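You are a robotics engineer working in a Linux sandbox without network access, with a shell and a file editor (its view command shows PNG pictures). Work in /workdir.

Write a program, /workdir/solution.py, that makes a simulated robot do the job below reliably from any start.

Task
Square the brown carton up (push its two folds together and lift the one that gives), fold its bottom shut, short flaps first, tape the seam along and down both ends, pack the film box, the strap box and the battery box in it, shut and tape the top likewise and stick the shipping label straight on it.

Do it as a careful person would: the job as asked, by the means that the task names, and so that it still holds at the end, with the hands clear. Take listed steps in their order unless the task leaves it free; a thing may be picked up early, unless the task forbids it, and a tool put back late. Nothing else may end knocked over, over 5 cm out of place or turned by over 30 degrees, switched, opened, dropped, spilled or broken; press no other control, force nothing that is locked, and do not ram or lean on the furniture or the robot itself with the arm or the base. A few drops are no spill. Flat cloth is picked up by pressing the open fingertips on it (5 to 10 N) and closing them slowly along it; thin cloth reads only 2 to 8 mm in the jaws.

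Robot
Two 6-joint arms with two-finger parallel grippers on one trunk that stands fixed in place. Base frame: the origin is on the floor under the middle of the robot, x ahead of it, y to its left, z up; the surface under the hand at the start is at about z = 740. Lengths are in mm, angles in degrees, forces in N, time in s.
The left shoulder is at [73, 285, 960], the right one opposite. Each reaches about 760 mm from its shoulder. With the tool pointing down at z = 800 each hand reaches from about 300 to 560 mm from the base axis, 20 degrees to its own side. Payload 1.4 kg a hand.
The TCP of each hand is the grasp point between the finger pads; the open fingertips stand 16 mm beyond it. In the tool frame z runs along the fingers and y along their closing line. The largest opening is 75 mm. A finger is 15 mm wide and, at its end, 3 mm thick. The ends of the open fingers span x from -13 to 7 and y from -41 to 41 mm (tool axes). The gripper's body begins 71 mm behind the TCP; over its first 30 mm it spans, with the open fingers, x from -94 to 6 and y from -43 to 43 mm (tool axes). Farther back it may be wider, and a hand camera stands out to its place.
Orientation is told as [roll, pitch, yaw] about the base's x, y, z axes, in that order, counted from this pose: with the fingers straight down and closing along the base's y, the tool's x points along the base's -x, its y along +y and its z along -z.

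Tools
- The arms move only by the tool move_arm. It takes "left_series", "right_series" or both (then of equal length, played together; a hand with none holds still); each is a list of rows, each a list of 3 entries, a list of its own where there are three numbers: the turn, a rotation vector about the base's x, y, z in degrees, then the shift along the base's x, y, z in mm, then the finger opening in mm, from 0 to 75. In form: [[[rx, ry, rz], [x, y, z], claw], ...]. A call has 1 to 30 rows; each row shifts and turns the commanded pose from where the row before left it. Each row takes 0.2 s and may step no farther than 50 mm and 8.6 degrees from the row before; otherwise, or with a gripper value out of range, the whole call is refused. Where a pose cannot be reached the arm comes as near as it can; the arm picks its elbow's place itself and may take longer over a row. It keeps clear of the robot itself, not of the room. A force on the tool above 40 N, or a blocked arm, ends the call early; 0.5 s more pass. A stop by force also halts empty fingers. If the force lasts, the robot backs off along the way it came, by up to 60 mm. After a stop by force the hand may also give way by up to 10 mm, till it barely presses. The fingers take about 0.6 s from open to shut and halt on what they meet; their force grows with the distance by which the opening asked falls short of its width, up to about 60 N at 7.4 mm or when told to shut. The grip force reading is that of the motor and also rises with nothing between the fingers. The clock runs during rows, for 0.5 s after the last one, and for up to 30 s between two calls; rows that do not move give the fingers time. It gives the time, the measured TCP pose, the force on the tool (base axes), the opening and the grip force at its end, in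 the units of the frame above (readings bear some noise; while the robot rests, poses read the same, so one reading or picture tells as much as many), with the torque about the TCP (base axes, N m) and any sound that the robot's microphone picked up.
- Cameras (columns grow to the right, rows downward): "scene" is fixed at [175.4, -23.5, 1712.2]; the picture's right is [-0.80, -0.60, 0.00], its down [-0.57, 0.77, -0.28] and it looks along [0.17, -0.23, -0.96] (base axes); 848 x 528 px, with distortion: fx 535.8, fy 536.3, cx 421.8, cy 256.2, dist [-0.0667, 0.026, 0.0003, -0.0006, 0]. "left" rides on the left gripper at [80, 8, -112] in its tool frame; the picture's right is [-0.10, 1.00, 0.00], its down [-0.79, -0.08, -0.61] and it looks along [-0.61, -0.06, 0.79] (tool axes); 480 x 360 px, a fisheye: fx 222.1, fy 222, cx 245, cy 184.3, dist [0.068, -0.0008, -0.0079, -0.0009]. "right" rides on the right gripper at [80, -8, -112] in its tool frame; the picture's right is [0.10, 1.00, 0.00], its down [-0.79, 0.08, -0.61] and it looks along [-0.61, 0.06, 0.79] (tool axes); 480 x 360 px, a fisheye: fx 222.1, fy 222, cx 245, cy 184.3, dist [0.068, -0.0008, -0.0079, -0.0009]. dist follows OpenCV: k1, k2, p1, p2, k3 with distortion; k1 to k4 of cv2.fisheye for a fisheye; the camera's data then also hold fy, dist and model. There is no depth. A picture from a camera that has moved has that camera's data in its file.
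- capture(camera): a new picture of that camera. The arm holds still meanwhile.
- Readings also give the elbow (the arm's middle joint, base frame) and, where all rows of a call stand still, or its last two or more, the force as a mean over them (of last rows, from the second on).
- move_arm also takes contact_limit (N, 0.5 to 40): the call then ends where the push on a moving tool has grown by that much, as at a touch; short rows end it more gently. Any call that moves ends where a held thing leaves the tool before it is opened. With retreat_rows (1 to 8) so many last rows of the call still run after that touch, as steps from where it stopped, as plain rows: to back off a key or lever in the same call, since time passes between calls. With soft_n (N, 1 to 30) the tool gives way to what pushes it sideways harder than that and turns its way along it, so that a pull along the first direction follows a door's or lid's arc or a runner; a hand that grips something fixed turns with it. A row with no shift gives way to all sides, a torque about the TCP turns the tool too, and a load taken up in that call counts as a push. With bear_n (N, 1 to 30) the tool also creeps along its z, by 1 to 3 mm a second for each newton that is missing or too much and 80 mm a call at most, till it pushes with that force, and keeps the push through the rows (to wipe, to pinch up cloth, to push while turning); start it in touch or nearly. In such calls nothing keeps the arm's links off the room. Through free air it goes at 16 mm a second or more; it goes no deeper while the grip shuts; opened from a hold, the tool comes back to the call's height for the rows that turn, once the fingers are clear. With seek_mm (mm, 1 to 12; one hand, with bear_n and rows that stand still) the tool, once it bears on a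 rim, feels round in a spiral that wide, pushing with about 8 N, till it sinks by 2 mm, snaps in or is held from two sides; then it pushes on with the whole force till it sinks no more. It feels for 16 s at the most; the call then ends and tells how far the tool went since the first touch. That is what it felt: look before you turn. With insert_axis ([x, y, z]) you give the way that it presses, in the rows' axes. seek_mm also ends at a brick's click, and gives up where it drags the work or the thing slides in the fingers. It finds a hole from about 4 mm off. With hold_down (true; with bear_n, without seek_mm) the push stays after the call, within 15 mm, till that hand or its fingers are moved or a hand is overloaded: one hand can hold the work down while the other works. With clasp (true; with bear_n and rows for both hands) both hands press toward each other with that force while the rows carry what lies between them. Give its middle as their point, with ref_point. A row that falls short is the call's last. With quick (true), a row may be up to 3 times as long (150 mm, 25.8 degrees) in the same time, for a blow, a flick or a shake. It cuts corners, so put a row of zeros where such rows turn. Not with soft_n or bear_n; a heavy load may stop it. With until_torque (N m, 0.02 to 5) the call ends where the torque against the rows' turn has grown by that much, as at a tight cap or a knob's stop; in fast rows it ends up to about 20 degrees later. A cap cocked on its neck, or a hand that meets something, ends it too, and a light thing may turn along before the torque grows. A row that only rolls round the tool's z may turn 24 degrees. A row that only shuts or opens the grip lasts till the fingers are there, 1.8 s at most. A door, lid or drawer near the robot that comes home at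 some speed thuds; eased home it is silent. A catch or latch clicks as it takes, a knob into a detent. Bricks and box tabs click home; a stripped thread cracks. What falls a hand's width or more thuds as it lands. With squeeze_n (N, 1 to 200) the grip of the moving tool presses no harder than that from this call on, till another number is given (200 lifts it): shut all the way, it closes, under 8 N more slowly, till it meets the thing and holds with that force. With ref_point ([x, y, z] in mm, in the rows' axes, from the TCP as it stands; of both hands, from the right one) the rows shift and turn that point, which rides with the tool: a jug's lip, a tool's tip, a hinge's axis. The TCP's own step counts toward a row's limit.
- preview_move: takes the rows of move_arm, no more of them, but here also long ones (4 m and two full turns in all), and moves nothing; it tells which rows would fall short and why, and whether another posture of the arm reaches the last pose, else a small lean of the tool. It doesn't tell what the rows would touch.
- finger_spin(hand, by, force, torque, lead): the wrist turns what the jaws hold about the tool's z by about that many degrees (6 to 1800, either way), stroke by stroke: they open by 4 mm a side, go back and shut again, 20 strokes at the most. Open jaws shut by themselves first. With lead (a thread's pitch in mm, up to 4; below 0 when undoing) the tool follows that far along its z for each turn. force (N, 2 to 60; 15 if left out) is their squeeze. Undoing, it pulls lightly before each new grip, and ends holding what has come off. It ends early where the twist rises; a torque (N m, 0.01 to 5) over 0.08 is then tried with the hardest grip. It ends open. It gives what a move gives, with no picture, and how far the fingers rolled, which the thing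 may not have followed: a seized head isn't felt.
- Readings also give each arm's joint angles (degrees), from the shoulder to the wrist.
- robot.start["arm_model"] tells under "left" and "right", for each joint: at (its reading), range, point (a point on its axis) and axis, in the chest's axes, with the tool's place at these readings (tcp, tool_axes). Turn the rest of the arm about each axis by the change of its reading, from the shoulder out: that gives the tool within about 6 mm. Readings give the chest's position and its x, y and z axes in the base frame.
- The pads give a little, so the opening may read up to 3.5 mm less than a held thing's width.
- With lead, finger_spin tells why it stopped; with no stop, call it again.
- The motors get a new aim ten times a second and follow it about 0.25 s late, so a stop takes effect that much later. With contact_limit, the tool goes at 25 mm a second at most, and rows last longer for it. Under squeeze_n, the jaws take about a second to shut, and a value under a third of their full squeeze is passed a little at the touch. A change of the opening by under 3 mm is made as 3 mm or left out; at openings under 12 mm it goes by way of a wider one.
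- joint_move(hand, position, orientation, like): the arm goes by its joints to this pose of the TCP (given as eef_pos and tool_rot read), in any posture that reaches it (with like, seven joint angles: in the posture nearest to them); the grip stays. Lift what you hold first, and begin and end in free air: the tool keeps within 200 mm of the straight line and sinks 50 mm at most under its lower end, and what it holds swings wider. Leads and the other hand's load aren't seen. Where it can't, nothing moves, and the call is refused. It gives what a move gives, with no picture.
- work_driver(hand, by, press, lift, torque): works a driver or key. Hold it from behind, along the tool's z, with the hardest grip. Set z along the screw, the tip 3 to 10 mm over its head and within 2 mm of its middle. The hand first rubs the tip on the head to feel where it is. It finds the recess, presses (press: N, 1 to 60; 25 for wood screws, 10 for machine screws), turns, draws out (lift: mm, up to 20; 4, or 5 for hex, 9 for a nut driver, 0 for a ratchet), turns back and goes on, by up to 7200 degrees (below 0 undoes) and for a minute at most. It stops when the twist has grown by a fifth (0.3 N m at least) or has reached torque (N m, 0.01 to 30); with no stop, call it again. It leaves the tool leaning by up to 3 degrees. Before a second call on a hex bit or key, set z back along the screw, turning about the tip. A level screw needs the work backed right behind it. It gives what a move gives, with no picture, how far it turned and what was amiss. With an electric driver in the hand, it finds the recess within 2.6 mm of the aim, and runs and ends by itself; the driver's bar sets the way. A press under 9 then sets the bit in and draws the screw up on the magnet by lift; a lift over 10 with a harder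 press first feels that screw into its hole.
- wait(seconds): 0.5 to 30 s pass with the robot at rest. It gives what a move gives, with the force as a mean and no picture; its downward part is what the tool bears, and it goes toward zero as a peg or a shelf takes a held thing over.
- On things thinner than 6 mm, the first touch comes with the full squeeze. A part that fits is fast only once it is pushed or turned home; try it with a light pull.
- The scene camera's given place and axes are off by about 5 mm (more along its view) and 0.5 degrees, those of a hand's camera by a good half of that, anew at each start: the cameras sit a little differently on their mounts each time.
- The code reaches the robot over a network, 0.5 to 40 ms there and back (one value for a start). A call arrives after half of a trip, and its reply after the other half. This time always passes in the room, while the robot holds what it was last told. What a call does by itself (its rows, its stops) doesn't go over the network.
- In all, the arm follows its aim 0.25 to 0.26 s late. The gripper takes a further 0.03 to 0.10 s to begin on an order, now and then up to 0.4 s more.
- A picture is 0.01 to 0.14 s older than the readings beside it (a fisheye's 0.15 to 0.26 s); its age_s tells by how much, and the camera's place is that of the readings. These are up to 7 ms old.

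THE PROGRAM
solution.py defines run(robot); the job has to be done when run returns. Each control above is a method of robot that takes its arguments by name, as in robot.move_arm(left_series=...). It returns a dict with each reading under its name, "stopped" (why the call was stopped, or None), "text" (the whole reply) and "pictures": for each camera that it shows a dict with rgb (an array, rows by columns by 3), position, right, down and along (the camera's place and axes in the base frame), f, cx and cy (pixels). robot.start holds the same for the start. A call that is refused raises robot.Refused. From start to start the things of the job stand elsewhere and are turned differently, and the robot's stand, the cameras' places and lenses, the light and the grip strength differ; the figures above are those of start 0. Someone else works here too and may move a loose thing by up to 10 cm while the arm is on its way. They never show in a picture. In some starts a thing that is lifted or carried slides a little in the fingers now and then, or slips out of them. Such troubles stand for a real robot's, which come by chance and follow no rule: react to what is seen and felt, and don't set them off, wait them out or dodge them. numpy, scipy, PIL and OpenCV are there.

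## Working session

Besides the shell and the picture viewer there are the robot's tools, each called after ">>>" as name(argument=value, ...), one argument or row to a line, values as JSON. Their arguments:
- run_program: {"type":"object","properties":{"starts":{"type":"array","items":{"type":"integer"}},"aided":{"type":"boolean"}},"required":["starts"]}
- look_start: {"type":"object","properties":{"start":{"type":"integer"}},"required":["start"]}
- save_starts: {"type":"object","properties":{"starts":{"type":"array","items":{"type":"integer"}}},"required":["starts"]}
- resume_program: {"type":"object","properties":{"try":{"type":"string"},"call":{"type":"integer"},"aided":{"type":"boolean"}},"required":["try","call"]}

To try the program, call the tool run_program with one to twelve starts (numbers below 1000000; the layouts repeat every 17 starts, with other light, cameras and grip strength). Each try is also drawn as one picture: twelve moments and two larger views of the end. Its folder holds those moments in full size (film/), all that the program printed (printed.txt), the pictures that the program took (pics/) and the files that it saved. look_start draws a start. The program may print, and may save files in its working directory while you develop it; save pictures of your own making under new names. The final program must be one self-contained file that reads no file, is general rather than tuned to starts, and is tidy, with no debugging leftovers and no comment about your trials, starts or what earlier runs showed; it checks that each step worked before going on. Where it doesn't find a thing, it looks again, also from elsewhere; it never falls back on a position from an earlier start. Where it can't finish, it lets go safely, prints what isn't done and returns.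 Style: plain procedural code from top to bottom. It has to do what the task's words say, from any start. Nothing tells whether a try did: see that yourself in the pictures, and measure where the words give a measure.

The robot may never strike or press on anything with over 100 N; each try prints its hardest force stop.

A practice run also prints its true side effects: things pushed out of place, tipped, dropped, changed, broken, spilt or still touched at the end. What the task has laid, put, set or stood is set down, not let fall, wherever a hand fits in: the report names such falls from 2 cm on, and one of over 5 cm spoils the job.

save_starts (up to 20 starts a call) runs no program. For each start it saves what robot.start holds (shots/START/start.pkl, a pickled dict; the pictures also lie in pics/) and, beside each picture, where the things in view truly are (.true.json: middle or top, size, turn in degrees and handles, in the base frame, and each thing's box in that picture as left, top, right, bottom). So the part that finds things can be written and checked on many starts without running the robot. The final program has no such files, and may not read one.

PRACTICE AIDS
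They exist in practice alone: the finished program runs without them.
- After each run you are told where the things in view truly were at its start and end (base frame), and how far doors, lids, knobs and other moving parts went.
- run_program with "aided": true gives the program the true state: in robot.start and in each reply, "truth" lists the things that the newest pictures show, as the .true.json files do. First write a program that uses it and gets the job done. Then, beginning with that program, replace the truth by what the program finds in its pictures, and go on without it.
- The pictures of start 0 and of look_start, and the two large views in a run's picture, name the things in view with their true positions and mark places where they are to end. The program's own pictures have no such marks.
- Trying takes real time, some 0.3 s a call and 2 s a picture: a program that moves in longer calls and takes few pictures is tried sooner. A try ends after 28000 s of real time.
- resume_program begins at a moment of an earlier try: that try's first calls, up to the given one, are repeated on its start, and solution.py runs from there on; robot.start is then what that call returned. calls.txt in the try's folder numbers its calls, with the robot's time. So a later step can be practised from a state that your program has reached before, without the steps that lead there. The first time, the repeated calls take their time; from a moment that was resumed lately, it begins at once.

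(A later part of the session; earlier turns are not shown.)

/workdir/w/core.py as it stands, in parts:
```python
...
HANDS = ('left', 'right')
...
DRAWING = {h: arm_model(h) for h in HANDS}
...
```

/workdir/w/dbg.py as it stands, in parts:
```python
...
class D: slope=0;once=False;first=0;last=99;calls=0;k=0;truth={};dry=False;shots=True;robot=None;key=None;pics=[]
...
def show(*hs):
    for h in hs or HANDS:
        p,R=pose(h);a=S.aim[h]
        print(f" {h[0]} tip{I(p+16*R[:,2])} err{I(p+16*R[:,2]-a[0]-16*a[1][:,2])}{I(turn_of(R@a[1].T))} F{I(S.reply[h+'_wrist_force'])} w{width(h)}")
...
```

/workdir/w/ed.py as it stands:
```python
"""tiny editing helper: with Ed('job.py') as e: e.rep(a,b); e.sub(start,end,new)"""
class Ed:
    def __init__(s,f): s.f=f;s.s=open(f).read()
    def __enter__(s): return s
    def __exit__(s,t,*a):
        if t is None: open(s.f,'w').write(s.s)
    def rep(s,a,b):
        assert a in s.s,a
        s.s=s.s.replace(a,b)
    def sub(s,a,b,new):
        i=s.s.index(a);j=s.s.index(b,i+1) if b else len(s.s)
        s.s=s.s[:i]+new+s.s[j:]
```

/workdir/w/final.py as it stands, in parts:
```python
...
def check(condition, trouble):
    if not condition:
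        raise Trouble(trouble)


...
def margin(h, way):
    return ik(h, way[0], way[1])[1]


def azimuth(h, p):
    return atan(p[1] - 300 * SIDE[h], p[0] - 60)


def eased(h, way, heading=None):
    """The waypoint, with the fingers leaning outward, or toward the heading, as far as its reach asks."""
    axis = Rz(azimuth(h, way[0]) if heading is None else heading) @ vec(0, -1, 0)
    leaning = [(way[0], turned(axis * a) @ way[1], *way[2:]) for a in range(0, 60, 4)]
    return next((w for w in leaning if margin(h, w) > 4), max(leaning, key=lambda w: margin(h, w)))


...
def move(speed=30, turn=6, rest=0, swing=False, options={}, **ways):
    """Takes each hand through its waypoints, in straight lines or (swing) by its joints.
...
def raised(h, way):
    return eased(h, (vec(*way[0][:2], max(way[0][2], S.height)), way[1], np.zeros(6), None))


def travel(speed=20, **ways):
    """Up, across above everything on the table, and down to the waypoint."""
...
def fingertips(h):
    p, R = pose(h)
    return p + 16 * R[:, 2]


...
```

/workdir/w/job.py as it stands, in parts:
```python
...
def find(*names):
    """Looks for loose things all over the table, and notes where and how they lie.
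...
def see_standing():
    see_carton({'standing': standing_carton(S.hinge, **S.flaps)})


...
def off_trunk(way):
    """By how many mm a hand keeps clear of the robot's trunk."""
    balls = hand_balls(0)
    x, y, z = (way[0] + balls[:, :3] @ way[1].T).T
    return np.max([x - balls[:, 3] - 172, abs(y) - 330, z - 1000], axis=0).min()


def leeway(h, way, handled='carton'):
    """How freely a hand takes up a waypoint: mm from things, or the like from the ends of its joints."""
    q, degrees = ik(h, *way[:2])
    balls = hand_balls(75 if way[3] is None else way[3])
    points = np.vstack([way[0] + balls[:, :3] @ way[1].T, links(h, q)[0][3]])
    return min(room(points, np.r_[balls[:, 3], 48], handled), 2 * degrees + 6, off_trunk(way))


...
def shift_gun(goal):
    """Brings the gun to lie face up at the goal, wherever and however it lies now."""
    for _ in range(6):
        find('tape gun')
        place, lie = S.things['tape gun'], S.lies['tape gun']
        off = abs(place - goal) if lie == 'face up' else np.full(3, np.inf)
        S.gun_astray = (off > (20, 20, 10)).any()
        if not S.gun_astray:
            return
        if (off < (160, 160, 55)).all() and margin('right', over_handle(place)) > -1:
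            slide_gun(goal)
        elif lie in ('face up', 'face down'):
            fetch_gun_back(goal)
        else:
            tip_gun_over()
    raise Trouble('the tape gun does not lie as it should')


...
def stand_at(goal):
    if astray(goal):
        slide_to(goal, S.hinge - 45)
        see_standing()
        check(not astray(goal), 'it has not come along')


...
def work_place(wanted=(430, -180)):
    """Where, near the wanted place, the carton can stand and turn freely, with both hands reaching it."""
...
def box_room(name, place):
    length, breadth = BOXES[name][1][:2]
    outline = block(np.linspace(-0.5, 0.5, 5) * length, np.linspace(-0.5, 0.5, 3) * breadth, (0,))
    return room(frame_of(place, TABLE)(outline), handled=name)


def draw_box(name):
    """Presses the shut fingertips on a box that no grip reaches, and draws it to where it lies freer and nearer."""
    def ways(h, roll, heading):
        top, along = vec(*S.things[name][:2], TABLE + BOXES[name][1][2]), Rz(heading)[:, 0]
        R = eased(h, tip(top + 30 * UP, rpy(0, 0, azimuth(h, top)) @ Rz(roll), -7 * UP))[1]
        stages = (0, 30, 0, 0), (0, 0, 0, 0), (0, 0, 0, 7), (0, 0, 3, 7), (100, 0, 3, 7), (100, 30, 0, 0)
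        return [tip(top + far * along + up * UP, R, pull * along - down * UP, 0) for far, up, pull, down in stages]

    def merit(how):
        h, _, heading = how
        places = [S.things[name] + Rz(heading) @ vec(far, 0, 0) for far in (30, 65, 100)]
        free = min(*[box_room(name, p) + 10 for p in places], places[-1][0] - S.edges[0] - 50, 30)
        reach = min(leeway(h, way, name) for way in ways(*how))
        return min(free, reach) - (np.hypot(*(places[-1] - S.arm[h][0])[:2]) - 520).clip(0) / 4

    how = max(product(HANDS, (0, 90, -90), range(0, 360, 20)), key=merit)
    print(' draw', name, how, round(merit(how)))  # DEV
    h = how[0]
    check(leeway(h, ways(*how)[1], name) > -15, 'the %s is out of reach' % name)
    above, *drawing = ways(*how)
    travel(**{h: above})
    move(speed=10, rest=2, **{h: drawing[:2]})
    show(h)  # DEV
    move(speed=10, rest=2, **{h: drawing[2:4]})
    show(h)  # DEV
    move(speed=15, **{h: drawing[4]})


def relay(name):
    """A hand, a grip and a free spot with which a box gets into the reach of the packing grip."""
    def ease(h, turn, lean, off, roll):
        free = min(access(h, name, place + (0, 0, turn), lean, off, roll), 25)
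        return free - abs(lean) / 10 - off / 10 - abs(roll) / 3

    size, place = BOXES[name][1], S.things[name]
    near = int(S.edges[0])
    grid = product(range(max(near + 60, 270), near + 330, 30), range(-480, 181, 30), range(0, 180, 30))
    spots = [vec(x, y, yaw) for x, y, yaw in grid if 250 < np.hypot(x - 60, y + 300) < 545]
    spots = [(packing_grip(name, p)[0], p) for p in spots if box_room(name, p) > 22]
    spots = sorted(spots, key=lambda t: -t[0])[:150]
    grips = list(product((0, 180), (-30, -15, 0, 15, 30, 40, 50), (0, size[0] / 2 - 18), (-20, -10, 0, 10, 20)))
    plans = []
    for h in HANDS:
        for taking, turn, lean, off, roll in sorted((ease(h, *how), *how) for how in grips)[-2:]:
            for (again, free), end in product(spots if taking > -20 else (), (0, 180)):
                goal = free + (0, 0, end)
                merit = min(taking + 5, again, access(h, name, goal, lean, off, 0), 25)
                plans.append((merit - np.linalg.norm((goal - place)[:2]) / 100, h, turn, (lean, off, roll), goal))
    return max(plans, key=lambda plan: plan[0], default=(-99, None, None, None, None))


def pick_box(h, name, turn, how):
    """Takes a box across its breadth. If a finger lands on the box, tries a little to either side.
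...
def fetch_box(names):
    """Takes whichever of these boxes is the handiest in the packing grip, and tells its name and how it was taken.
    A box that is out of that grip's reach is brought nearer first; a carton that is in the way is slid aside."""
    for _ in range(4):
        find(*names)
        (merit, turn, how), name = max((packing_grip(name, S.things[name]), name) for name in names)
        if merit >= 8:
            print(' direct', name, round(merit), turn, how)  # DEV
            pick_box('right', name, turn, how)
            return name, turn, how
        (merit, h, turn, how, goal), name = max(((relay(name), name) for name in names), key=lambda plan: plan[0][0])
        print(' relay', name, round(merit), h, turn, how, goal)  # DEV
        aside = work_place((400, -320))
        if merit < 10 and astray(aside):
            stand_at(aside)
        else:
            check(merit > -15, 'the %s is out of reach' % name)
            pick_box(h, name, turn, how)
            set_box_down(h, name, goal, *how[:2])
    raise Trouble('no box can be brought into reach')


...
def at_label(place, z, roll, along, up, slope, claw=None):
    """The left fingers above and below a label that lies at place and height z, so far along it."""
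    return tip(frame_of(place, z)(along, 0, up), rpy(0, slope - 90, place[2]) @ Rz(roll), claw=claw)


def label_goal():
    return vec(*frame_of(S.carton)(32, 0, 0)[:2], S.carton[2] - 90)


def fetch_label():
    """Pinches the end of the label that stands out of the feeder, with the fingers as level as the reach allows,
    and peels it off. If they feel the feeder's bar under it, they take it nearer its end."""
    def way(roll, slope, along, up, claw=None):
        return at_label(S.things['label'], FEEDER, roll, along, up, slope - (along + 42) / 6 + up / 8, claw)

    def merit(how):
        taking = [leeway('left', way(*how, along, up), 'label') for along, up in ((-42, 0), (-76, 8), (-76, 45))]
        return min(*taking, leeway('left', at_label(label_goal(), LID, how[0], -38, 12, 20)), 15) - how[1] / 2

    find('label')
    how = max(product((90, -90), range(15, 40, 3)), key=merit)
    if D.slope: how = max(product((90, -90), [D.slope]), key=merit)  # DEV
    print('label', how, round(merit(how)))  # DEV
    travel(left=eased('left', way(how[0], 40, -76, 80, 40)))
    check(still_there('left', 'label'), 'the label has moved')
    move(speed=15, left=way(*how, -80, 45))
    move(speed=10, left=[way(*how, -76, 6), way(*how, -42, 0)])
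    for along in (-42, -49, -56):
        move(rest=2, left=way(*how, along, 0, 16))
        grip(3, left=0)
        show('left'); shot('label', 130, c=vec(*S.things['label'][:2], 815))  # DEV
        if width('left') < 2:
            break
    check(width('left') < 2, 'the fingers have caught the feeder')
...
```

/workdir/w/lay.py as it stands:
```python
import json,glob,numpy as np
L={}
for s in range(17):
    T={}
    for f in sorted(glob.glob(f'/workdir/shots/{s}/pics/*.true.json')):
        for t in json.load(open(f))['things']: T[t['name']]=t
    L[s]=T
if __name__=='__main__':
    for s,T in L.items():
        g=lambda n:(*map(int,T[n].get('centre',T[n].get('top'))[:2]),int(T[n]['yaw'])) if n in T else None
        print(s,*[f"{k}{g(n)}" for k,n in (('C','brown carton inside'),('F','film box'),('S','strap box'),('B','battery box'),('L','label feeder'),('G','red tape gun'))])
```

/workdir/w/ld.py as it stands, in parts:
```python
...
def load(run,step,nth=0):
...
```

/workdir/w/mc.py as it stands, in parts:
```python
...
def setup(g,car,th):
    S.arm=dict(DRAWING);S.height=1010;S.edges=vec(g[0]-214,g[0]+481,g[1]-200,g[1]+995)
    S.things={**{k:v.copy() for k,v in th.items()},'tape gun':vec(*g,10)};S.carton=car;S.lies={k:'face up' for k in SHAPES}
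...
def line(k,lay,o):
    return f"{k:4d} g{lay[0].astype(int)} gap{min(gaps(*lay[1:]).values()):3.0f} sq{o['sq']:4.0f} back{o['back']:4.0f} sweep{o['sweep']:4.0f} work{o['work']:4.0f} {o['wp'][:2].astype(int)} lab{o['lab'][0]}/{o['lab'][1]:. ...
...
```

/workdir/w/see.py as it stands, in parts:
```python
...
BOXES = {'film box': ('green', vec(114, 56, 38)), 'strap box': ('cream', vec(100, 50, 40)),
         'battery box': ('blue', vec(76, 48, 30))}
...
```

View /workdir/runs/128_start372/film/05_102s.png

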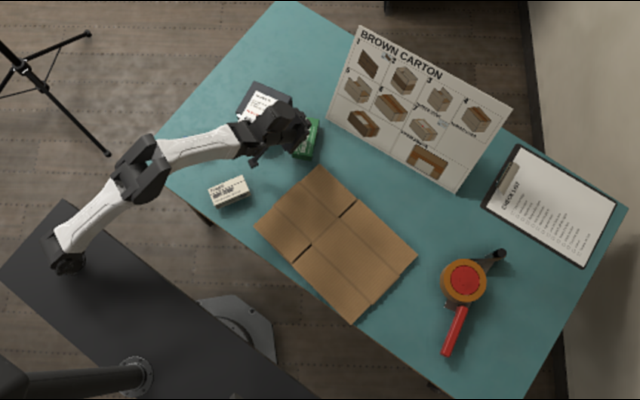

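View /workdir/runs/128_start370/film/10_108s.png

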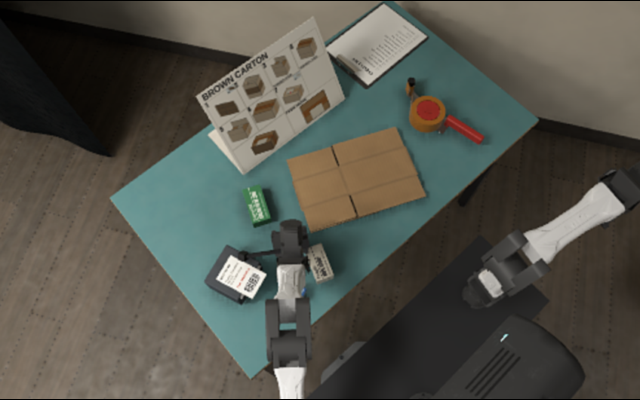

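```bash
cd /workdir/w; cat mc.py; cat mcs.py; ls mc_*.pkl
```

```text
"""planner merits on real and made-up layouts"""
import sys,io,pickle,contextlib;sys.path.insert(0,'/workdir/w')
import job;from job import *
from lay import L
G=pickle.load(open('/workdir/w/gun.pkl','rb'))
NAMES=('film box','strap box','battery box','label')
def real(k):
    T=L[k];c=T['brown carton inside'];g=np.array(G[k],float)
    car=np.r_[(vec(*c['top'])+Rz(c['yaw']+90)@vec(45,0,0))[:2],c['yaw']+90]
    return g,car,{n:np.r_[T[m]['centre'][:2],T[m]['yaw']+90*(n=='label')] for n,m in zip(NAMES,NAMES[:3]+('shipping label',))}
FL=((-126,-260),(126,110))
def outline(low,high,place,n=9):
    return frame_of(place)(np.vstack([block(np.linspace(low[0],high[0],n),(low[1],high[1]),(0,)),block((low[0],high[0]),np.linspace(low[1],high[1],n),(0,)),block(((low[0]+high[0])/2,),((low[1]+high[1])/2,),(0,))]))
def dist(a,pa,b,pb):
    d=1e9
    for (u,pu),(v,pv) in (((a,pa),(b,pb)),((b,pb),(a,pa))):
        loc=((outline(*u[:2],pu,25)-vec(*pv[:2],0))@Rz(pv[2]))[:,:2]
        d=min(d,np.linalg.norm(loc-np.clip(loc,v[0],v[1]),axis=1).min())
    return d
def gaps(car,th):
    items=[(FL,car)]+[(BOUNDS[n],th[n]) for n in NAMES]
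    return {(i,j):dist(*items[i],*items[j]) for i in range(5) for j in range(i)}
def synth(seed):
    r=np.random.default_rng(seed);g=vec(364+50*r.integers(5),-666+50*r.integers(5));o=np.r_[g,0]
    while True:
        car=o+vec(-30+r.uniform(-65,65),405+r.uniform(-45,50),r.uniform(-32,32))
        th={'film box':o+vec(90+r.uniform(-80,80),580+r.uniform(-60,50),r.uniform(-180,180)),
            'strap box':o+vec(-75+r.uniform(-65,65),625+r.uniform(-50,60),r.uniform(-180,180)),
            'battery box':o+vec(-75+r.uniform(-90,90),755+r.uniform(-90,75),r.uniform(-180,180)),
            'label':o+vec(90+r.uniform(-90,90),740+r.uniform(-50,55),r.uniform(-35,35))}
        if r.random()<0.15:
            a,b=r.choice(3,2,replace=False);a,b=NAMES[a],NAMES[b];th[a][:2],th[b][:2]=th[b][:2].copy(),th[a][:2].copy()
        d=gaps(car,th)
        if min(d.values())>GAP: return g,car,th
GAP=15
def grab(f,*a):
    """runs a planner and returns its result and the merit of it"""
    got={};mx=max
    def spy(*x,**k):
        r=mx(*x,**k)
        if 'key' in k and k['key'].__name__=='merit': got['m']=k['key'](r)
        return r
    job.max=spy
    try: r=f(*a)
    finally: del job.max
    return r,got.get('m')
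def setup(g,car,th):
    S.arm=dict(DRAWING);S.height=1010;S.edges=vec(g[0]-214,g[0]+481,g[1]-200,g[1]+995)
    S.things={**{k:v.copy() for k,v in th.items()},'tape gun':vec(*g,10)};S.carton=car;S.lies={k:'face up' for k in SHAPES}
def judge(g,car,th):
    setup(g,car,th);o={}
    sq,m=grab(squaring_place);o['sq']=m+abs(sq[1]+150)/40+abs(sq[2])/8;o['sqp']=sq
    o['sweep']=min(dist(FL,p,BOUNDS[n],S.things[n]) for p in np.linspace(car,sq,8) for n in S.things)
    o['back']=max(leeway('left',backstop(sq,lean=a)) for a in (26,18,10))
    S.carton=sq
    w,m=grab(work_place);o['work']=m+np.hypot(*(w[:2]-(430,-180)))/12;o['wp']=w
    S.carton=S.work=w;o['pack']=[]
    for names in (NAMES[:2],NAMES[:2],NAMES[2:3]):
        names=[n for n in names if n in S.things];seq=[]
        for _ in range(4):
            (merit,turn,how),name=max((packing_grip(n,S.things[n]),n) for n in names)
            if merit>=8: seq.append(f'D{merit:.0f}');break
            (merit,h,turn,how,goal),name=max(((relay(n),n) for n in names),key=lambda p:p[0][0])
            aside=work_place((400,-320))
            if merit<10 and astray(aside): S.carton=aside;seq.append('aside')
            elif merit<=-15: seq.append(f'FAIL{merit:.0f}');break
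            else: seq.append(f'{h[0].upper()}{merit:.0f}');S.things[name]=goal
        else: seq.append('FAILloop')
        o['pack'].append(name[0]+':'+','.join(seq));del S.things[name]
    S.carton=w=work_place();S.hinge=UPRIGHT
    def way(roll, slope, along, up, claw=None):
        return at_label(S.things['label'], FEEDER, roll, along, up, slope - (along + 42) / 6 + up / 8, claw)
    def lm(how):
        taking = [leeway('left', way(*how, along, up), 'label') for along, up in ((-42, 0), (-76, 8), (-76, 45))]
        return min(*taking, leeway('left', at_label(label_goal(), LID, how[0], -38, 12, 20)), 15) - how[1] / 2
    how=max(product((90,-90),range(15,40,3)),key=lm);o['lab']=(how[1],lm(how)+how[1]/2)
    return o
def one(k):
    lay=real(k) if k<17 else synth(k)
    S.hinge=BOTTOM_UP
    o=judge(*lay)
    return k,lay,o
def line(k,lay,o):
    return f"{k:4d} g{lay[0].astype(int)} gap{min(gaps(*lay[1:]).values()):3.0f} sq{o['sq']:4.0f} back{o['back']:4.0f} sweep{o['sweep']:4.0f} work{o['work']:4.0f} {o['wp'][:2].astype(int)} lab{o['lab'][0]}/{o['lab'][1]:.0f} "+' '.join(o['pack'])
if __name__=='__main__':
    from multiprocessing import Pool
    R=Pool(int(sys.argv[3]) if sys.argv[3:] else 2).map(one,range(int(sys.argv[1]),int(sys.argv[2])),1)
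    pickle.dump(R,open(f'mc_{sys.argv[1]}.pkl','wb'))
    if len(R)<40:
        for r in R: print(line(*r))
from mc import *
import re
R=pickle.load(open(sys.argv[1],'rb'))
bad=0
for k,lay,o in R:
    pk=' '.join(o['pack']);low=min([int(x) for x in re.findall(r'[LR](-?\d+)',pk)]+[99])
    if o['sq']<-8 or o['back']<8 or o['work']<0 or o['lab'][1]<5 or 'FAIL' in pk or low<5: bad+=1;print(line(k,lay,o))
print(bad,'of',len(R))
for n in ('sq','back','sweep','work'): print(n,np.percentile([o[n] for k,l,o in R],(0,2,5,10,25,50)).round())
mc_0.pkl
mc_100.pkl
```

```bash
cd /workdir/w; python3 mcs.py mc_100.pkl; grep -n "^BOXES" -A6 see.py; cat > t93.py <<'E'
from mc import *
R={k:(l,o) for k,l,o in pickle.load(open('mc_100.pkl','rb'))}
for k in (134,146,161,181,192,204):
    (g,car,th),o=R[k];print(k,g,o['wp'],o['pack'])
    for n,p in th.items():
        print('    ',n,p.round(),[(h,round(np.hypot(*(p[:2]-DRAWING[h][0][:2]))),round((p[2]-azimuth(h,p)+90)%180-90)) for h in HANDS])
E
python3 t93.py; grep -n "^def room" -A32 job.py;  grep -n "^def leeway" -A25 job.py
```

```text
 102 g[ 464 -666] gap 40 sq   8 back  31 sweep  21 work  10 [ 410 -230] lab39/-22 s:D24 f:R14,D27 b:D30
 107 g[ 364 -516] gap 47 sq  -8 back   2 sweep   5 work  10 [ 400 -180] lab15/15 s:D9 f:L24,D30 b:L24,D26
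 113 g[ 414 -666] gap 31 sq  -1 back  20 sweep  15 work  10 [ 430 -320] lab15/1 s:D30 f:D26 b:D30
 114 g[ 364 -516] gap 38 sq  12 back  50 sweep  31 work  10 [ 400 -180] lab39/-32 f:D26 s:L23,D30 b:aside,L-0,D30
 117 g[ 364 -466] gap 30 sq -15 back  51 sweep   6 work  10 [ 400 -180] lab15/15 s:D30 f:L24,D26 b:L13,D17
 120 g[ 414 -466] gap 33 sq -10 back  35 sweep   7 work  10 [ 430 -180] lab18/15 s:L25,D30 f:L25,D26 b:L24,D26
 121 g[ 414 -516] gap 34 sq -10 back  14 sweep   9 work  10 [ 430 -190] lab15/13 f:L25,D30 s:L25,D26 b:L25,D26
 134 g[ 514 -466] gap 45 sq  12 back  77 sweep  40 work  10 [ 430 -180] lab15/15 f:L24,D26 s:aside,FAIL-99 b:L23,D26
 144 g[ 414 -516] gap 37 sq -10 back  21 sweep   9 work  10 [ 430 -180] lab24/15 f:D9 s:L25,D26 b:L24,D26
 146 g[ 564 -466] gap 26 sq  12 back  83 sweep  29 work  10 [ 445 -180] lab15/15 f:L24,D26 s:aside,FAIL-99 b:L23,D26
 150 g[ 464 -666] gap 20 sq  12 back  29 sweep  19 work  10 [ 420 -290] lab15/-20 s:D30 f:L23,D30 b:D26
 157 g[ 364 -616] gap 17 sq  -3 back   2 sweep  17 work  10 [ 400 -270] lab36/15 s:D30 f:D29 b:R24,D26
 161 g[ 564 -566] gap 39 sq  12 back  36 sweep  40 work  10 [ 445 -180] lab15/15 s:L25,D26 f:aside,FAIL-99 b:L24,D26
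 171 g[ 514 -666] gap 29 sq  12 back  42 sweep  38 work  10 [ 430 -200] lab15/-45 s:L25,D25 f:aside,R6,D23 b:L25,D26
 174 g[ 414 -466] gap 19 sq  -1 back  54 sweep  27 work  10 [ 430 -180] lab24/14 s:L25,D26 f:L24,D26 b:aside,L4,D26
 181 g[ 514 -516] gap 35 sq  12 back  44 sweep  35 work  10 [ 430 -180] lab15/13 s:D26 f:aside,FAIL-99 b:L23,D30
 188 g[ 464 -666] gap 20 sq  -8 back  14 sweep   0 work  10 [ 410 -260] lab15/-4 s:D21 f:D8 b:L14,D26
 192 g[ 564 -516] gap 44 sq  12 back  72 sweep  37 work  10 [ 445 -180] lab15/15 s:L24,D26 f:aside,FAIL-99 b:L24,D26
 195 g[ 414 -666] gap 27 sq   4 back  37 sweep   5 work  10 [ 430 -300] lab15/-35 s:D30 f:L25,D30 b:R23,D30
 204 g[ 514 -566] gap 25 sq  12 back  22 sweep  25 work  10 [ 430 -180] lab15/13 s:D30 f:aside,FAIL-99 b:L24,D30
 221 g[ 414 -566] gap 24 sq -10 back  29 sweep   0 work  10 [ 410 -220] lab18/13 s:D26 f:L21,D24 b:D26
 230 g[ 464 -666] gap 45 sq -11 back  28 sweep   0 work   9 [ 400 -270] lab15/15 s:D26 f:R20,D22 b:D30
 239 g[ 564 -666] gap 34 sq  12 back  36 sweep  27 work  10 [ 445 -250] lab15/-17 s:L25,D27 f:aside,R-1,D12 b:D26
23 of 140
sq [-15. -10.  -8.  -3.   6.  12.]
back [ 2. 14. 21. 24. 31. 44.]
sweep [ 0.  0.  0.  6. 17. 24.]
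work [ 9. 10. 10. 10. 10. 10.]
220:BOXES = {'film box': ('green', vec(114, 56, 38)), 'strap box': ('cream', vec(100, 50, 40)),
221-         'battery box': ('blue', vec(76, 48, 30))}
222-SHAPES = {name: {'face up': box_shape(name, TABLE), 'on its edge': box_shape(name, TABLE, True)} for name in BOXES}
223-SHAPES['label'] = {'face up': [('dark', [block((-34, 85), (-60, 60), (TABLE, 813))]),
224-                               ('white', [block((-57, 57), (-38, 38), (FEEDER,))])]}
225-SHAPES['tape gun'] = {
226-    'face up': [('orange', [drum(37, 8, 54, (745, 793))]),
134 [ 514. -466.] [ 430. -180.    0.] ['f:L24,D26', 's:aside,FAIL-99', 'b:L23,D26']
     film box [412. 193.  93.] [('left', 368, -70), ('right', 605, 38)]
     strap box [ 675.  111. -109.] [('left', 644, 88), ('right', 740, 37)]
     battery box [ 463.  354. -156.] [('left', 406, 17), ('right', 768, -34)]
     label [624. 295.  20.] [('left', 564, 20), ('right', 820, -27)]
146 [ 564. -466.] [ 445. -180.    0.] ['f:L24,D26', 's:aside,FAIL-99', 'b:L23,D26']
     film box [ 474.  197. -139.] [('left', 426, 55), ('right', 647, -9)]
     strap box [ 733.   65. -141.] [('left', 713, 58), ('right', 766, 10)]
     battery box [ 459.  306. -114.] [('left', 399, 65), ('right', 726, 9)]
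     label [624. 260.  -5.] [('left', 566, -1), ('right', 795, -50)]
161 [ 564. -566.] [ 445. -180.    0.] ['s:L25,D26', 'f:aside,FAIL-99', 'b:L24,D26']
     film box [691.  15. 125.] [('left', 693, -31), ('right', 705, -82)]
     strap box [431.  76. -98.] [('left', 433, -67), ('right', 528, 36)]
     battery box [530. 128.  88.] [('left', 501, -72), ('right', 636, 45)]
     label [648. 210.   5.] [('left', 595, 14), ('right', 779, -35)]
181 [ 514. -516.] [ 430. -180.    0.] ['s:D26', 'f:aside,FAIL-99', 'b:L23,D30']
     film box [666.  64.  96.] [('left', 650, -63), ('right', 707, 65)]
     strap box [434.  99. -59.] [('left', 424, -31), ('right', 547, 74)]
     battery box [453. 305. -20.] [('left', 393, -21), ('right', 722, -77)]
     label [675. 265.  33.] [('left', 616, 36), ('right', 835, -10)]
192 [ 564. -516.] [ 445. -180.    0.] ['s:L24,D26', 'f:aside,FAIL-99', 'b:L24,D26']
     film box [681.  20. -86.] [('left', 681, -62), ('right', 699, 66)]
     strap box [540.  60. -40.] [('left', 537, -14), ('right', 600, -77)]
     battery box [ 470.  237. -139.] [('left', 414, 50), ('right', 675, -12)]
     label [638. 258.  22.] [('left', 580, 26), ('right', 803, -22)]
204 [ 514. -566.] [ 430. -180.    0.] ['s:D30', 'f:aside,FAIL-99', 'b:L24,D30']
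     film box [666.  -6. 128.] [('left', 679, -25), ('right', 673, -77)]
     strap box [393.  54. 135.] [('left', 414, -8), ('right', 486, 88)]
     battery box [ 358.  159. -134.] [('left', 329, 71), ('right', 547, -12)]
     label [532. 146.  24.] [('left', 496, 42), ('right', 650, -19)]
217:def room(points, radii=0, handled='carton'):
218-    """The least distance of these balls from the things on the table, but for the one that is handled."""
219-    least = 200
220-    for name, place in dict(S.things, carton=S.carton).items():
221-        if name != handled:
222-            low, high, height = BOUNDS[name]
223-            local = (points - vec(*place[:2], TABLE)) @ Rz(place[2])
224-            beyond = local - np.clip(local, (*low, 0), (*high, height))
225-            least = min(least, (np.linalg.norm(beyond, axis=1) - radii).min())
226-    return least
227-
228-
229-def off_trunk(way):
230-    """By how many mm a hand keeps clear of the robot's trunk."""
231-    balls = hand_balls(0)
232-    x, y, z = (way[0] + balls[:, :3] @ way[1].T).T
233-    return np.max([x - balls[:, 3] - 172, abs(y) - 330, z - 1000], axis=0).min()
234-
235-
236-def leeway(h, way, handled='carton'):
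237-    """How freely a hand takes up a waypoint: mm from things, or the like from the ends of its joints."""
238-    q, degrees = ik(h, *way[:2])
239-    balls = hand_balls(75 if way[3] is None else way[3])
240-    points = np.vstack([way[0] + balls[:, :3] @ way[1].T, links(h, q)[0][3]])
241-    return min(room(points, np.r_[balls[:, 3], 48], handled), 2 * degrees + 6, off_trunk(way))
242-
243-
244-# ------------------------------------------------------------------ squaring the carton up
245-def backstop(place, push=0, down=0, up=0, lean=26):
246-    """The shut left fingers on the table, as a stop for the fold that stays down."""
247-    Z, p = Rz(place[2]), frame_of(place, TABLE)(-15, 120 + up * lean / 130, 1 + up)
248-    return eased('left', tip(p, Z @ rpy(-lean, -15), Z @ vec(0, -push, -down), 0), place[2])
249-
236:def leeway(h, way, handled='carton'):
237-    """How freely a hand takes up a waypoint: mm from things, or the like from the ends of its joints."""
238-    q, degrees = ik(h, *way[:2])
239-    balls = hand_balls(75 if way[3] is None else way[3])
240-    points = np.vstack([way[0] + balls[:, :3] @ way[1].T, links(h, q)[0][3]])
241-    return min(room(points, np.r_[balls[:, 3], 48], handled), 2 * degrees + 6, off_trunk(way))
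242-
243-
244-# ------------------------------------------------------------------ squaring the carton up
245-def backstop(place, push=0, down=0, up=0, lean=26):
246-    """The shut left fingers on the table, as a stop for the fold that stays down."""
247-    Z, p = Rz(place[2]), frame_of(place, TABLE)(-15, 120 + up * lean / 130, 1 + up)
248-    return eased('left', tip(p, Z @ rpy(-lean, -15), Z @ vec(0, -push, -down), 0), place[2])
249-
250-
251-def lifter(place, angle, push=0, out=0, up=0):
252-    """The shut right fingers against the fold that gives, when the side walls are at that angle."""
253-    Z, dip, lead = Rz(place[2]), angle * 0.6, np.interp(angle, (2, 10, 60, 75), (-2, 6, 6, 1))
254-    p = frame_of(place, TABLE)(-15, -109 - 150 * cos(angle) - out, 150 * sin(angle) + lead + up)
255-    R = Z @ rpy(np.interp(angle, (30, 75), (7, -5)), -15 - angle / 10)
256-    return eased('right', tip(p, R, Z @ vec(0, cos(dip), -sin(dip)) * push, 0), place[2])
257-
258-
259-def astride(place, angle, roll, up, across=0, claw=50):
260-    """The open right fingers astride the upper right fold."""
261-    R = Rz(place[2]) @ rpy(roll, -15)
```

```bash
cd /workdir/w; cat > t94.py <<'E'
from mc import *
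R={k:(l,o) for k,l,o in pickle.load(open('mc_100.pkl','rb'))}
def plan(top):
    def way(roll, slope, along, up, claw=None):
        return at_label(S.things['label'], FEEDER, roll, along, up, slope - (along + 42) / 6 + up / 8, claw)
    def parts(how):
        return [leeway('left', way(*how, along, up), 'label') for along, up in ((-42, 0), (-76, 8), (-76, 45))]+[leeway('left', at_label(label_goal(), LID, how[0], -38, 12, 20))]
    how=max(product((90,-90),range(15,top,3)),key=lambda h:min(*parts(h),15)-h[1]/2)
    w=way(*how,-76,8)
    return how,np.round(parts(how)),ik('left',*w[:2])[0].round(),round(off_trunk(w))
for k in (102,113,114,150,171,188,195,239):
    lay,o=R[k];setup(*lay);S.hinge=UPRIGHT
    for n in BOXES: del S.things[n]
    S.carton=work_place();print(k,S.things['label'].round(),S.carton)
    for top in (40,49): print('    ',plan(top))
    S.carton=work_place((400,-320));print('   aside',S.carton)
    for top in (40,49): print('    ',plan(top))
E
python3 t94.py; sed -n 1260,1362p job.py; grep -n "^def stand_at" -A25 job.py; grep -n "^def astray" -A8 job.py; grep -n "^def hand_balls" -A22 job.py; grep -n "^BOUNDS" -A6 job.py
```

```text
102 [529.  83.  29.] [ 400. -200.    0.]
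     ((90, 39), array([-2.,  1.,  4., 20.]), array([ 49.,  51.,  76.,  41., 133., -17.]), 154)
     ((90, 48), array([14.,  6., 13., 20.]), array([ 46.,  51.,  72.,  47., 124., -18.]), 167)
   aside [ 400. -320.    0.]
     ((90, 15), array([39., 48., 57., 31.]), array([ 54.,  56.,  84.,  22., 157., -19.]), 119)
     ((90, 15), array([39., 48., 57., 31.]), array([ 54.,  56.,  84.,  22., 157., -19.]), 119)
113 [592.  24.  -3.] [ 430. -180.    0.]
     ((90, 15), array([ 1.,  2.,  3., 13.]), array([ 47.,  48., 112., -41., 131., -70.]), 128)
     ((90, 15), array([ 1.,  2.,  3., 13.]), array([ 47.,  48., 112., -41., 131., -70.]), 128)
   aside [ 400. -320.    0.]
     ((90, 15), array([ 76., 100., 105.,  31.]), array([ 47.,  48., 112., -41., 131., -70.]), 128)
     ((90, 15), array([ 76., 100., 105.,  31.]), array([ 47.,  48., 112., -41., 131., -70.]), 128)
114 [384. 227.  -5.] [ 400. -180.    0.]
     ((-90, 39), array([-12., -32.,   0.,  78.]), array([  5., -23., 178., -19.,  90.,  90.]), -32)
     ((-90, 48), array([  8., -10.,  16.,  78.]), array([  5., -22., 169.,  -2.,  90.,  90.]), -10)
   aside [ 400. -280.    0.]
     ((-90, 39), array([-12., -32.,   0.,  76.]), array([  5., -23., 178., -19.,  90.,  90.]), -32)
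     ((-90, 48), array([  8., -10.,  16.,  76.]), array([  5., -22., 169.,  -2.,  90.,  90.]), -10)
150 [582.  35.  12.] [ 430. -180.    0.]
     ((-90, 15), array([-20., -20., -20.,  37.]), array([ 45.,  43., 121., -38., 141., 119.]), 116)
     ((-90, 15), array([-20., -20., -20.,  37.]), array([ 45.,  43., 121., -38., 141., 119.]), 116)
   aside [ 400. -320.    0.]
     ((90, 15), array([69., 71., 77., 31.]), array([ 51.,  53.,  97., -19., 146., -54.]), 134)
     ((90, 15), array([69., 71., 77., 31.]), array([ 51.,  53.,  97., -19., 146., -54.]), 134)
171 [569.  45.  28.] [ 410. -180.    0.]
     ((90, 15), array([-45., -45., -36.,  16.]), array([ 53.,  65.,  65.,  27., 156., -25.]), 156)
     ((90, 15), array([-45., -45., -36.,  16.]), array([ 53.,  65.,  65.,  27., 156., -25.]), 156)
   aside [ 400. -320.    0.]
     ((90, 15), array([41., 49., 58., 31.]), array([ 53.,  65.,  65.,  27., 156., -25.]), 156)
     ((90, 15), array([41., 49., 58., 31.]), array([ 53.,  65.,  65.,  27., 156., -25.]), 156)
188 [489.  74.  18.] [ 440. -220.    0.]
     ((90, 15), array([42., 36., 36., 18.]), array([ 59.,  44., 110.,  -4., 155., -32.]), 52)
     ((90, 15), array([42., 36., 36., 18.]), array([ 59.,  44., 110.,  -4., 155., -32.]), 52)
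   aside [ 400. -320.    0.]
     ((90, 15), array([47., 52., 58., 31.]), array([ 59.,  44., 110.,  -4., 155., -32.]), 52)
     ((90, 15), array([47., 52., 58., 31.]), array([ 59.,  44., 110.,  -4., 155., -32.]), 52)
195 [568.  50.  21.] [ 420. -190.    0.]
     ((-90, 15), array([-20., -27., -35.,  40.]), array([ 49.,  44., 115., -20., 151., 135.]), 106)
     ((90, 42), array([-19., -18., -12.,  16.]), array([ 47.,  55.,  68.,  39., 128., -29.]), 183)
   aside [ 400. -320.    0.]
     ((90, 15), array([51., 56., 64., 31.]), array([ 52.,  56.,  86.,   2., 153., -39.]), 138)
     ((90, 15), array([51., 56., 64., 31.]), array([ 52.,  56.,  86.,   2., 153., -39.]), 138)
239 [719.  54.  25.] [ 445. -180.    0.]
     ((-90, 15), array([ 14.,  -8., -17.,  74.]), array([ 37.,  63.,  74.,  -7., 145., 125.]), 262)
     ((-90, 15), array([ 14.,  -8., -17.,  74.]), array([ 37.,  63.,  74.,  -7., 145., 125.]), 262)
   aside [ 445. -310.    0.]
     ((-90, 15), array([ 14.,  -8., -17., -10.]), array([ 37.,  63.,  74.,  -7., 145., 125.]), 262)
     ((-90, 15), array([ 14.,  -8., -17., -10.]), array([ 37.,  63.,  74.,  -7., 145., 125.]), 262)
    versus('label', place, quality, pic); print('   goal', I(near)); crop(pic, vec(*near[:2], 850), 130, 'lab', overlay(pic, [('white', [sheet])], place))  # DEV
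    check(quality > 0.3, 'the label is not to be seen')
    return place


def lay_label():
    """Lowers the label on the carton, pins its free end with the right hand and draws the left one off."""
    def way(along, up):
        return at_label(aim, LID, S.label_roll, along, up, 20)

    see_standing()
    aim = goal = label_goal()
    approach(left=way(-38, 65))
    seen = see_label(goal, 74, 20)
    if abs(goal[2] - seen[2]) > 3 or abs(goal[0] - seen[0]) > 6:
        aim = goal + (goal - seen) * (1, 0, 0.8)
    move(speed=6, rest=1, left=[way(-32, 35), way(-38, 12)])
    pin, R = frame_of(goal, LID)(35, 0, 0), rpy(0, -15, 20)
    travel(right=tip(pin + 40 * UP, R, claw=0))
    move(speed=8, rest=2, right=[tip(pin, R), tip(pin, R, -5 * UP)])
    S.label_roll, off = None, [way(-83, 20), way(-100, 85)]
    grip(3, left=14)
    move(speed=8, left=off[0])
    move(speed=20, left=off[1])
    show('right'); shot('laid', 130)  # DEV
    move(speed=12, right=[tip(pin, R), tip(pin + 40 * UP, R)])


def press_label():
    see_standing()
    place, R = see_label(label_goal(), 0, 0), rpy(0, -15, 20)
    travel(right=tip(frame_of(place, 890)(0, 0, 0), R, claw=0))
    for along, across in ((0, 0), (-42, 22), (-42, -22), (42, -22), (42, 22)):
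        p = frame_of(place, LID)(along, across, 0)
        move(speed=12, rest=1, right=[tip(p + 20 * UP, R), tip(p, R), tip(p, R, -5 * UP)])
        move(speed=12, right=[tip(p, R), tip(p + 20 * UP, R)])
    check((abs(see_label(place, 0, 0) - label_goal()) < (15, 40, 8)).all(), 'it lies askew')


def straighten_gun():
    shift_gun(S.gun_home)


# ------------------------------------------------------------------ the job
def shutting(end):
    return [('fold the short %s flaps' % end, fold_short_flaps),
            ('fold the far %s flap' % end, fold_long_flap, 'far', 1),
            ('fold the near %s flap' % end, fold_long_flap, 'near', -1),
            ('tape one end of the %s' % end, tape_end),
            ('turn the carton crosswise', turn_quarter, 0, HALF_WIDTH, 88),
            ('turn its other end to the tape gun', turn_quarter, 90, HALF_LENGTH, 54),
            ('tape the other end of the %s' % end, tape_end)]


STEPS = [('calibrate the cameras', survey),
         ('find the things', find_things),
         ('square the carton up', square_up),
         ('stand it bottom up', stand_up),
         *shutting('bottom'),
         ('turn the carton over', turn_over),
         ('pack the first long box', pack, 'film box', 'strap box'),
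         ('pack the second long box', pack, 'film box', 'strap box'),
         ('pack the battery box', pack, 'battery box'),
         ('slide the carton to where it can be shut', back_to_work_place),
         *shutting('top'),
         ('put the tape gun straight', straighten_gun),
         ('take the label', fetch_label),
         ('lay it on the carton', lay_label),
         ('press it down straight', press_label)]


def let_go():
    """Opens the hands that are down at the work, draws them back and parks the arms."""
    for _ in range(3):
        with suppress(Trouble, S.robot.Refused):
            for h in HANDS:
                S.load[h] = None
                if S.aim[h][0][2] < S.height - 5 and not (h == 'left' and S.label_roll):
                    move(rest=2, options=dict(squeeze_n=200), **{h: shifted(h, 0, min(width(h) + 20, 75))})
                    move(speed=15, **{h: eased(h, shifted(h, 15 * UP - 45 * S.aim[h][1][:, 2]))})
            return park()


def run(robot):
    start_arms(robot)
    S.teal, S.things, S.lies, S.glanced, S.carton = {}, {}, {}, {}, vec(430, -160, 0)
    S.fetched, S.label_roll, S.gun_astray, S.caught = None, None, True, False
    for number, (what, step, *arguments) in enumerate(STEPS):
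        if skip(number): continue  # DEV
        for attempt in range(6):
            try:
                step(*arguments)
                break
            except (Trouble, robot.Refused) as trouble:
                print('Trying to %s: %s.' % (what, trouble))
                let_go()
                if D.once: return  # DEV
        else:
            print('Not done: %s.' % '; '.join(step[0] for step in STEPS[number:]))
            return
    park()
    if D.last < 26: return  # DEV
    print('The carton is packed, taped and labelled.')
929:def stand_at(goal):
930-    if astray(goal):
931-        slide_to(goal, S.hinge - 45)
932-        see_standing()
933-        check(not astray(goal), 'it has not come along')
934-
935-
936-def back_to_work_place():
937-    see_standing()
938-    stand_at(S.work)
939-
940-
941-def tilt_over(goal, height, nearer, depth):
942-    """Lifts the carton by a point at that height and nearer than its middle, so that it swings onto its far side,
943-    which is depth beyond the middle, and sets it down at the goal."""
944-    start, end = vec(*frame_of(S.carton)(-nearer, 0, 0)[:2], TABLE + height), vec(*goal[:2], TABLE + nearer + depth)
945-    top = TABLE + np.hypot(height, nearer + depth) + 15
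946-    carry_clasped([(start, S.carton[2], 0), (vec(*start[:2], top), S.carton[2], 34),
947-                   (vec(*end[:2], top), 0, 60), (end + (5, 0, -2), 0, 70)], HALF_LENGTH, 11)
948-    S.carton = goal
949-
950-
951-def feel_stance():
952-    """Tells how the half-shut carton stands by how far a fingertip comes down in its middle."""
953-    see_carton({'lying': lying_carton(90, 55)})
954-    middle, R = frame_of(S.carton)(-35, 0, 0), rpy(0, -15, 20)
918:def astray(goal):
919-    return (abs(S.carton - goal) > (24, 24, 10)).any()
920-
921-
922-def slide_to(goal, z):
923-    """Slides the carton to a goal at which it stands lengthwise or crosswise, holding it at height z."""
924-    path = [(vec(x, y, z), yaw - goal[2], 0) for x, y, yaw in np.linspace(S.carton, goal, 4)]
925-    carry_clasped(path, HALF_WIDTH if goal[2] % 180 else HALF_LENGTH, 8.5)
926-    S.carton = goal
209:def hand_balls(claw):
210-    """Balls (x, y, z, radius) that cover a hand, in its tool axes."""
211-    finger = (-3, 8, 6), (-15, -25, 10), (-35, -55, 18)
212-    fingers = [(x, s * (claw / 2 + 2), z, r) for x, z, r in finger for s in (1, -1)]
213-    body = [(x, y, -88, 18) for x in (-78, -44, -10) for y in (-27, 27)] + [(-44, 0, -130, 40), (-44, 0, -166, 45)]
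214-    return np.array(fingers + body + [(40, 0, -122, 8), (80, 0, -112, 20)])
215-
216-
217-def room(points, radii=0, handled='carton'):
218-    """The least distance of these balls from the things on the table, but for the one that is handled."""
219-    least = 200
220-    for name, place in dict(S.things, carton=S.carton).items():
221-        if name != handled:
222-            low, high, height = BOUNDS[name]
223-            local = (points - vec(*place[:2], TABLE)) @ Rz(place[2])
224-            beyond = local - np.clip(local, (*low, 0), (*high, height))
225-            least = min(least, (np.linalg.norm(beyond, axis=1) - radii).min())
226-    return least
227-
228-
229-def off_trunk(way):
230-    """By how many mm a hand keeps clear of the robot's trunk."""
231-    balls = hand_balls(0)
204:BOUNDS = {name: (-size[:2] / 2, size[:2] / 2, size[2]) for name, (colour, size) in BOXES.items()}
205:BOUNDS.update({'tape gun': ((-152, -60), (150, 62), 56), 'label': ((-57, -60), (85, 60), 75),
206-               'carton': ((-HALF_WIDTH, -HALF_LENGTH), (HALF_WIDTH, HALF_LENGTH), 181)})
207-
208-
209-def hand_balls(claw):
210-    """Balls (x, y, z, radius) that cover a hand, in its tool axes."""
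211-    finger = (-3, 8, 6), (-15, -25, 10), (-35, -55, 18)
```

```bash
cd /workdir/w; python3 - <<'E'
from mc import *
for r in pickle.load(open('mc_0.pkl','rb')): print(line(*r))
E
grep -h "^label" /workdir/runs/12[57]_*/log.txt | sort | uniq -c; grep -h " relay" /workdir/runs/12[57]_*/log.txt | awk '{print $4}' | sort -n | uniq -c | head -8
```

```text
   0 g[ 364 -666] gap 28 sq  12 back  23 sweep   4 work  10 [ 400 -270] lab21/15 s:D30 f:D10 b:D30
   1 g[ 514 -666] gap 26 sq  12 back  24 sweep  26 work  10 [ 420 -260] lab15/15 s:D21 f:R18,D28 b:L24,D26
   2 g[ 464 -666] gap  1 sq  12 back  46 sweep  19 work  10 [ 420 -250] lab15/15 s:D30 f:R23,D27 b:L24,D28
   3 g[ 514 -566] gap 21 sq  12 back  44 sweep  36 work  10 [ 430 -180] lab15/15 s:D30 f:L24,D30 b:L23,D26
   4 g[ 414 -466] gap 39 sq  -1 back  40 sweep  27 work  10 [ 430 -180] lab18/13 s:L25,D26 f:L24,D26 b:L24,D26
   5 g[ 414 -616] gap 34 sq  -5 back  16 sweep   0 work  10 [ 400 -260] lab24/15 s:D30 f:R24,D30 b:D16
   6 g[ 414 -616] gap 25 sq   8 back  38 sweep  20 work  10 [ 430 -220] lab18/15 s:L25,D30 f:aside,R24,D26 b:L25,D30
   7 g[ 414 -516] gap 35 sq  12 back  38 sweep  39 work  10 [ 430 -180] lab15/13 s:L25,D30 f:L24,D26 b:L24,D26
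   8 g[ 514 -566] gap 30 sq  12 back  43 sweep  54 work  10 [ 430 -180] lab21/15 s:L25,D26 f:L24,D26 b:D26
   9 g[ 364 -516] gap  0 sq  12 back  72 sweep  48 work  10 [ 400 -180] lab30/15 s:L25,D26 f:L12,D26 b:L24,D26
  10 g[ 564 -616] gap 22 sq  12 back  44 sweep  14 work  10 [ 445 -220] lab15/15 s:D22 f:aside,R24,D26 b:L25,D26
  11 g[ 464 -516] gap 28 sq  12 back  56 sweep  36 work  10 [ 430 -180] lab15/13 f:D26 s:L24,D26 b:L23,D26
  12 g[ 414 -666] gap 14 sq   8 back  20 sweep  17 work  10 [ 420 -290] lab15/13 s:D30 f:L25,D30 b:D26
  13 g[ 514 -666] gap 33 sq  12 back  24 sweep  13 work  10 [ 400 -260] lab15/13 s:D12 f:R17,D26 b:D30
  14 g[ 364 -516] gap 30 sq   2 back  19 sweep  11 work  10 [ 400 -180] lab21/15 s:D30 f:D30 b:aside,R8,D30
  15 g[ 564 -516] gap 17 sq  12 back  82 sweep  17 work  10 [ 445 -180] lab15/15 s:D26 f:L16,D27 b:L23,D26
  16 g[ 464 -516] gap 14 sq  12 back  54 sweep  20 work  10 [ 430 -180] lab15/13 s:D26 f:L24,D26 b:L24,D26
      2 label (-90, 15) 8
      1 label (-90, 18) 6
      1 label (90, 15) 3
      1 label (90, 15) 5
     13 label (90, 15) 8
      3 label (90, 21) 4
      1 label (90, 24) 3
      2 label (90, 33) -2
      2 -99
      1 4
      1 7
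      1 8
      2 10
      1 13
      1 14
      1 15
```

```bash
cd /workdir/w; python3 - <<'E'
from ed import Ed
s=open('job.py').read()
a=s.index('def draw_box(name):');b=s.index('def relay(name):')
new='''def rake_box(name):
    """Reaches over a box that no grip gets at, and rakes it nearer with the shut fingertips."""
    def ways(h, roll, aside, far):
        heading = azimuth(h, place) + aside
        out = Rz(heading)[:, 0]
        behind = 20 + min(size[:2] / 2 / (abs(out @ Rz(place[2]))[:2] + 0.01))
        hook, R = vec(*place[:2], TABLE + size[2] - 15) + behind * out, rpy(0, -12, heading) @ Rz(roll)
        stages = (0, 40), (0, 0), (far / 2, 0), (far + 10, 0), (far, 50)
        return [eased(h, tip(hook - nearer * out + up * UP, R, claw=0)) for nearer, up in stages]

    def merit(how):
        h, _, aside, far = how
        places = [place - Rz(azimuth(h, place) + aside) @ vec(far * t, 0, 0) for t in (0.4, 0.7, 1)]
        free = min(*[box_room(name, p) for p in places], *[leeway(h, way, name) for way in ways(*how)], 12)
        return free - np.hypot(*(places[-1] - S.arm[h][0])[:2]) / 10

    place, size = S.things[name], BOXES[name][1]
    h, *how = max(product(HANDS, (90, -90), range(-40, 41, 10), (60, 90, 120)), key=merit)
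    print(' rake', name, h, how, [round(leeway(h, way, name)) for way in ways(h, *how)])  # DEV
    above, behind, *raking = ways(h, *how)
    check(leeway(h, behind, name) > -15, 'the %s is out of reach' % name)
    travel(**{h: above})
    move(speed=10, rest=1, **{h: behind})
    show(h)  # DEV
    move(speed=12, **{h: raking})


'''
open('job.py','w').write(s[:a]+new+s[b:])
with Ed('job.py') as e:
    e.rep('''    for _ in range(4):
        find(*names)
''','''    for _ in range(6):
        find(*names)
''')
    e.rep('''            stand_at(aside)
        else:
            check(merit > -15, 'the %s is out of reach' % name)
            pick_box(h, name, turn, how)
''','''            stand_at(aside)
        elif merit < -8:
            rake_box(name)
        else:
            pick_box(h, name, turn, how)
''')
    e.rep('''    find('label')
    how = max(product((90, -90), range(15, 40, 3)), key=merit)
    if D.slope: how = max(product((90, -90), [D.slope]), key=merit)  # DEV
''','''    find('label')
    hows = list(product((90, -90), range(15, 49, 3)))
    if max(map(merit, hows)) < -5 or D.slope:
        see_standing()
        stand_at(work_place((400, -320)))
    how = max(hows, key=merit)
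''')
    e.rep('''    and peels it off. If they feel the feeder's bar under it, they take it nearer its end."""''','''    and peels it off. If they feel the feeder's bar under it, they take it nearer its end.
    A carton that stands in the hand's way is slid aside first."""''')
E
cat > t95.py <<'E'
from mc import *
R={k:(l,o) for k,l,o in pickle.load(open('mc_100.pkl','rb'))}
class Done(Exception): pass
W=[]
job.travel=lambda **k:W.append(k);job.move=lambda speed=0,rest=0,**k:W.append(k);job.show=lambda h:0
for k,name in ((134,'strap box'),(146,'strap box'),(161,'film box'),(181,'film box'),(192,'film box'),(204,'film box')):
    lay,o=R[k];setup(*lay);S.carton=o['wp'];S.hinge=UPRIGHT
    del S.things['film box' if name=='strap box' else 'strap box']
    S.carton=work_place((400,-320));W.clear()
    try: rake_box(name)
    except Trouble as t: print(t);continue
    h=list(W[0])[0];a=W[1][h];b=W[2][h][-2];d=b[0]+16*b[1][:,2]-a[0]-16*a[1][:,2]
    print('   lean',round(np.degrees(np.arccos(-a[1][2,2]))),'margin raised',round(margin(h,raised(h,W[0][h]))))
    S.things[name]=S.things[name]+d*(1,1,0)*0.9;print('   ',S.things[name].round(),'relay',round(relay(name)[0]))
E
python3 t95.py; grep -n "slope" dbg.py
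```

```text
 rake strap box left [90, 0, 120] [30, 32, 14, 47, 19]
   lean 44 margin raised 11
    [ 557.  147. -109.] relay 24
 rake strap box left [90, -20, 90] [20, 10, 27, 24, 25]
   lean 67 margin raised 9
    [ 658.  124. -141.] relay 20
 rake film box right [-90, 20, 120] [20, 17, 22, 23, 23]
   lean 67 margin raised 7
    [604. -74. 125.] relay 25
 rake film box left [90, 0, 120] [30, 30, 19, 28, 26]
   lean 48 margin raised 12
    [549. 109.  96.] relay 24
 rake film box left [90, 0, 120] [27, 22, 16, 31, 30]
   lean 60 margin raised 7
    [567.  71. -86.] relay 24
 rake film box right [90, 0, 120] [15, 27, 34, 22, 21]
   lean 56 margin raised 6
    [553. -61. 128.] relay 25
6:class D: slope=0;once=False;first=0;last=99;calls=0;k=0;truth={};dry=False;shots=True;robot=None;key=None;pics=[]
```

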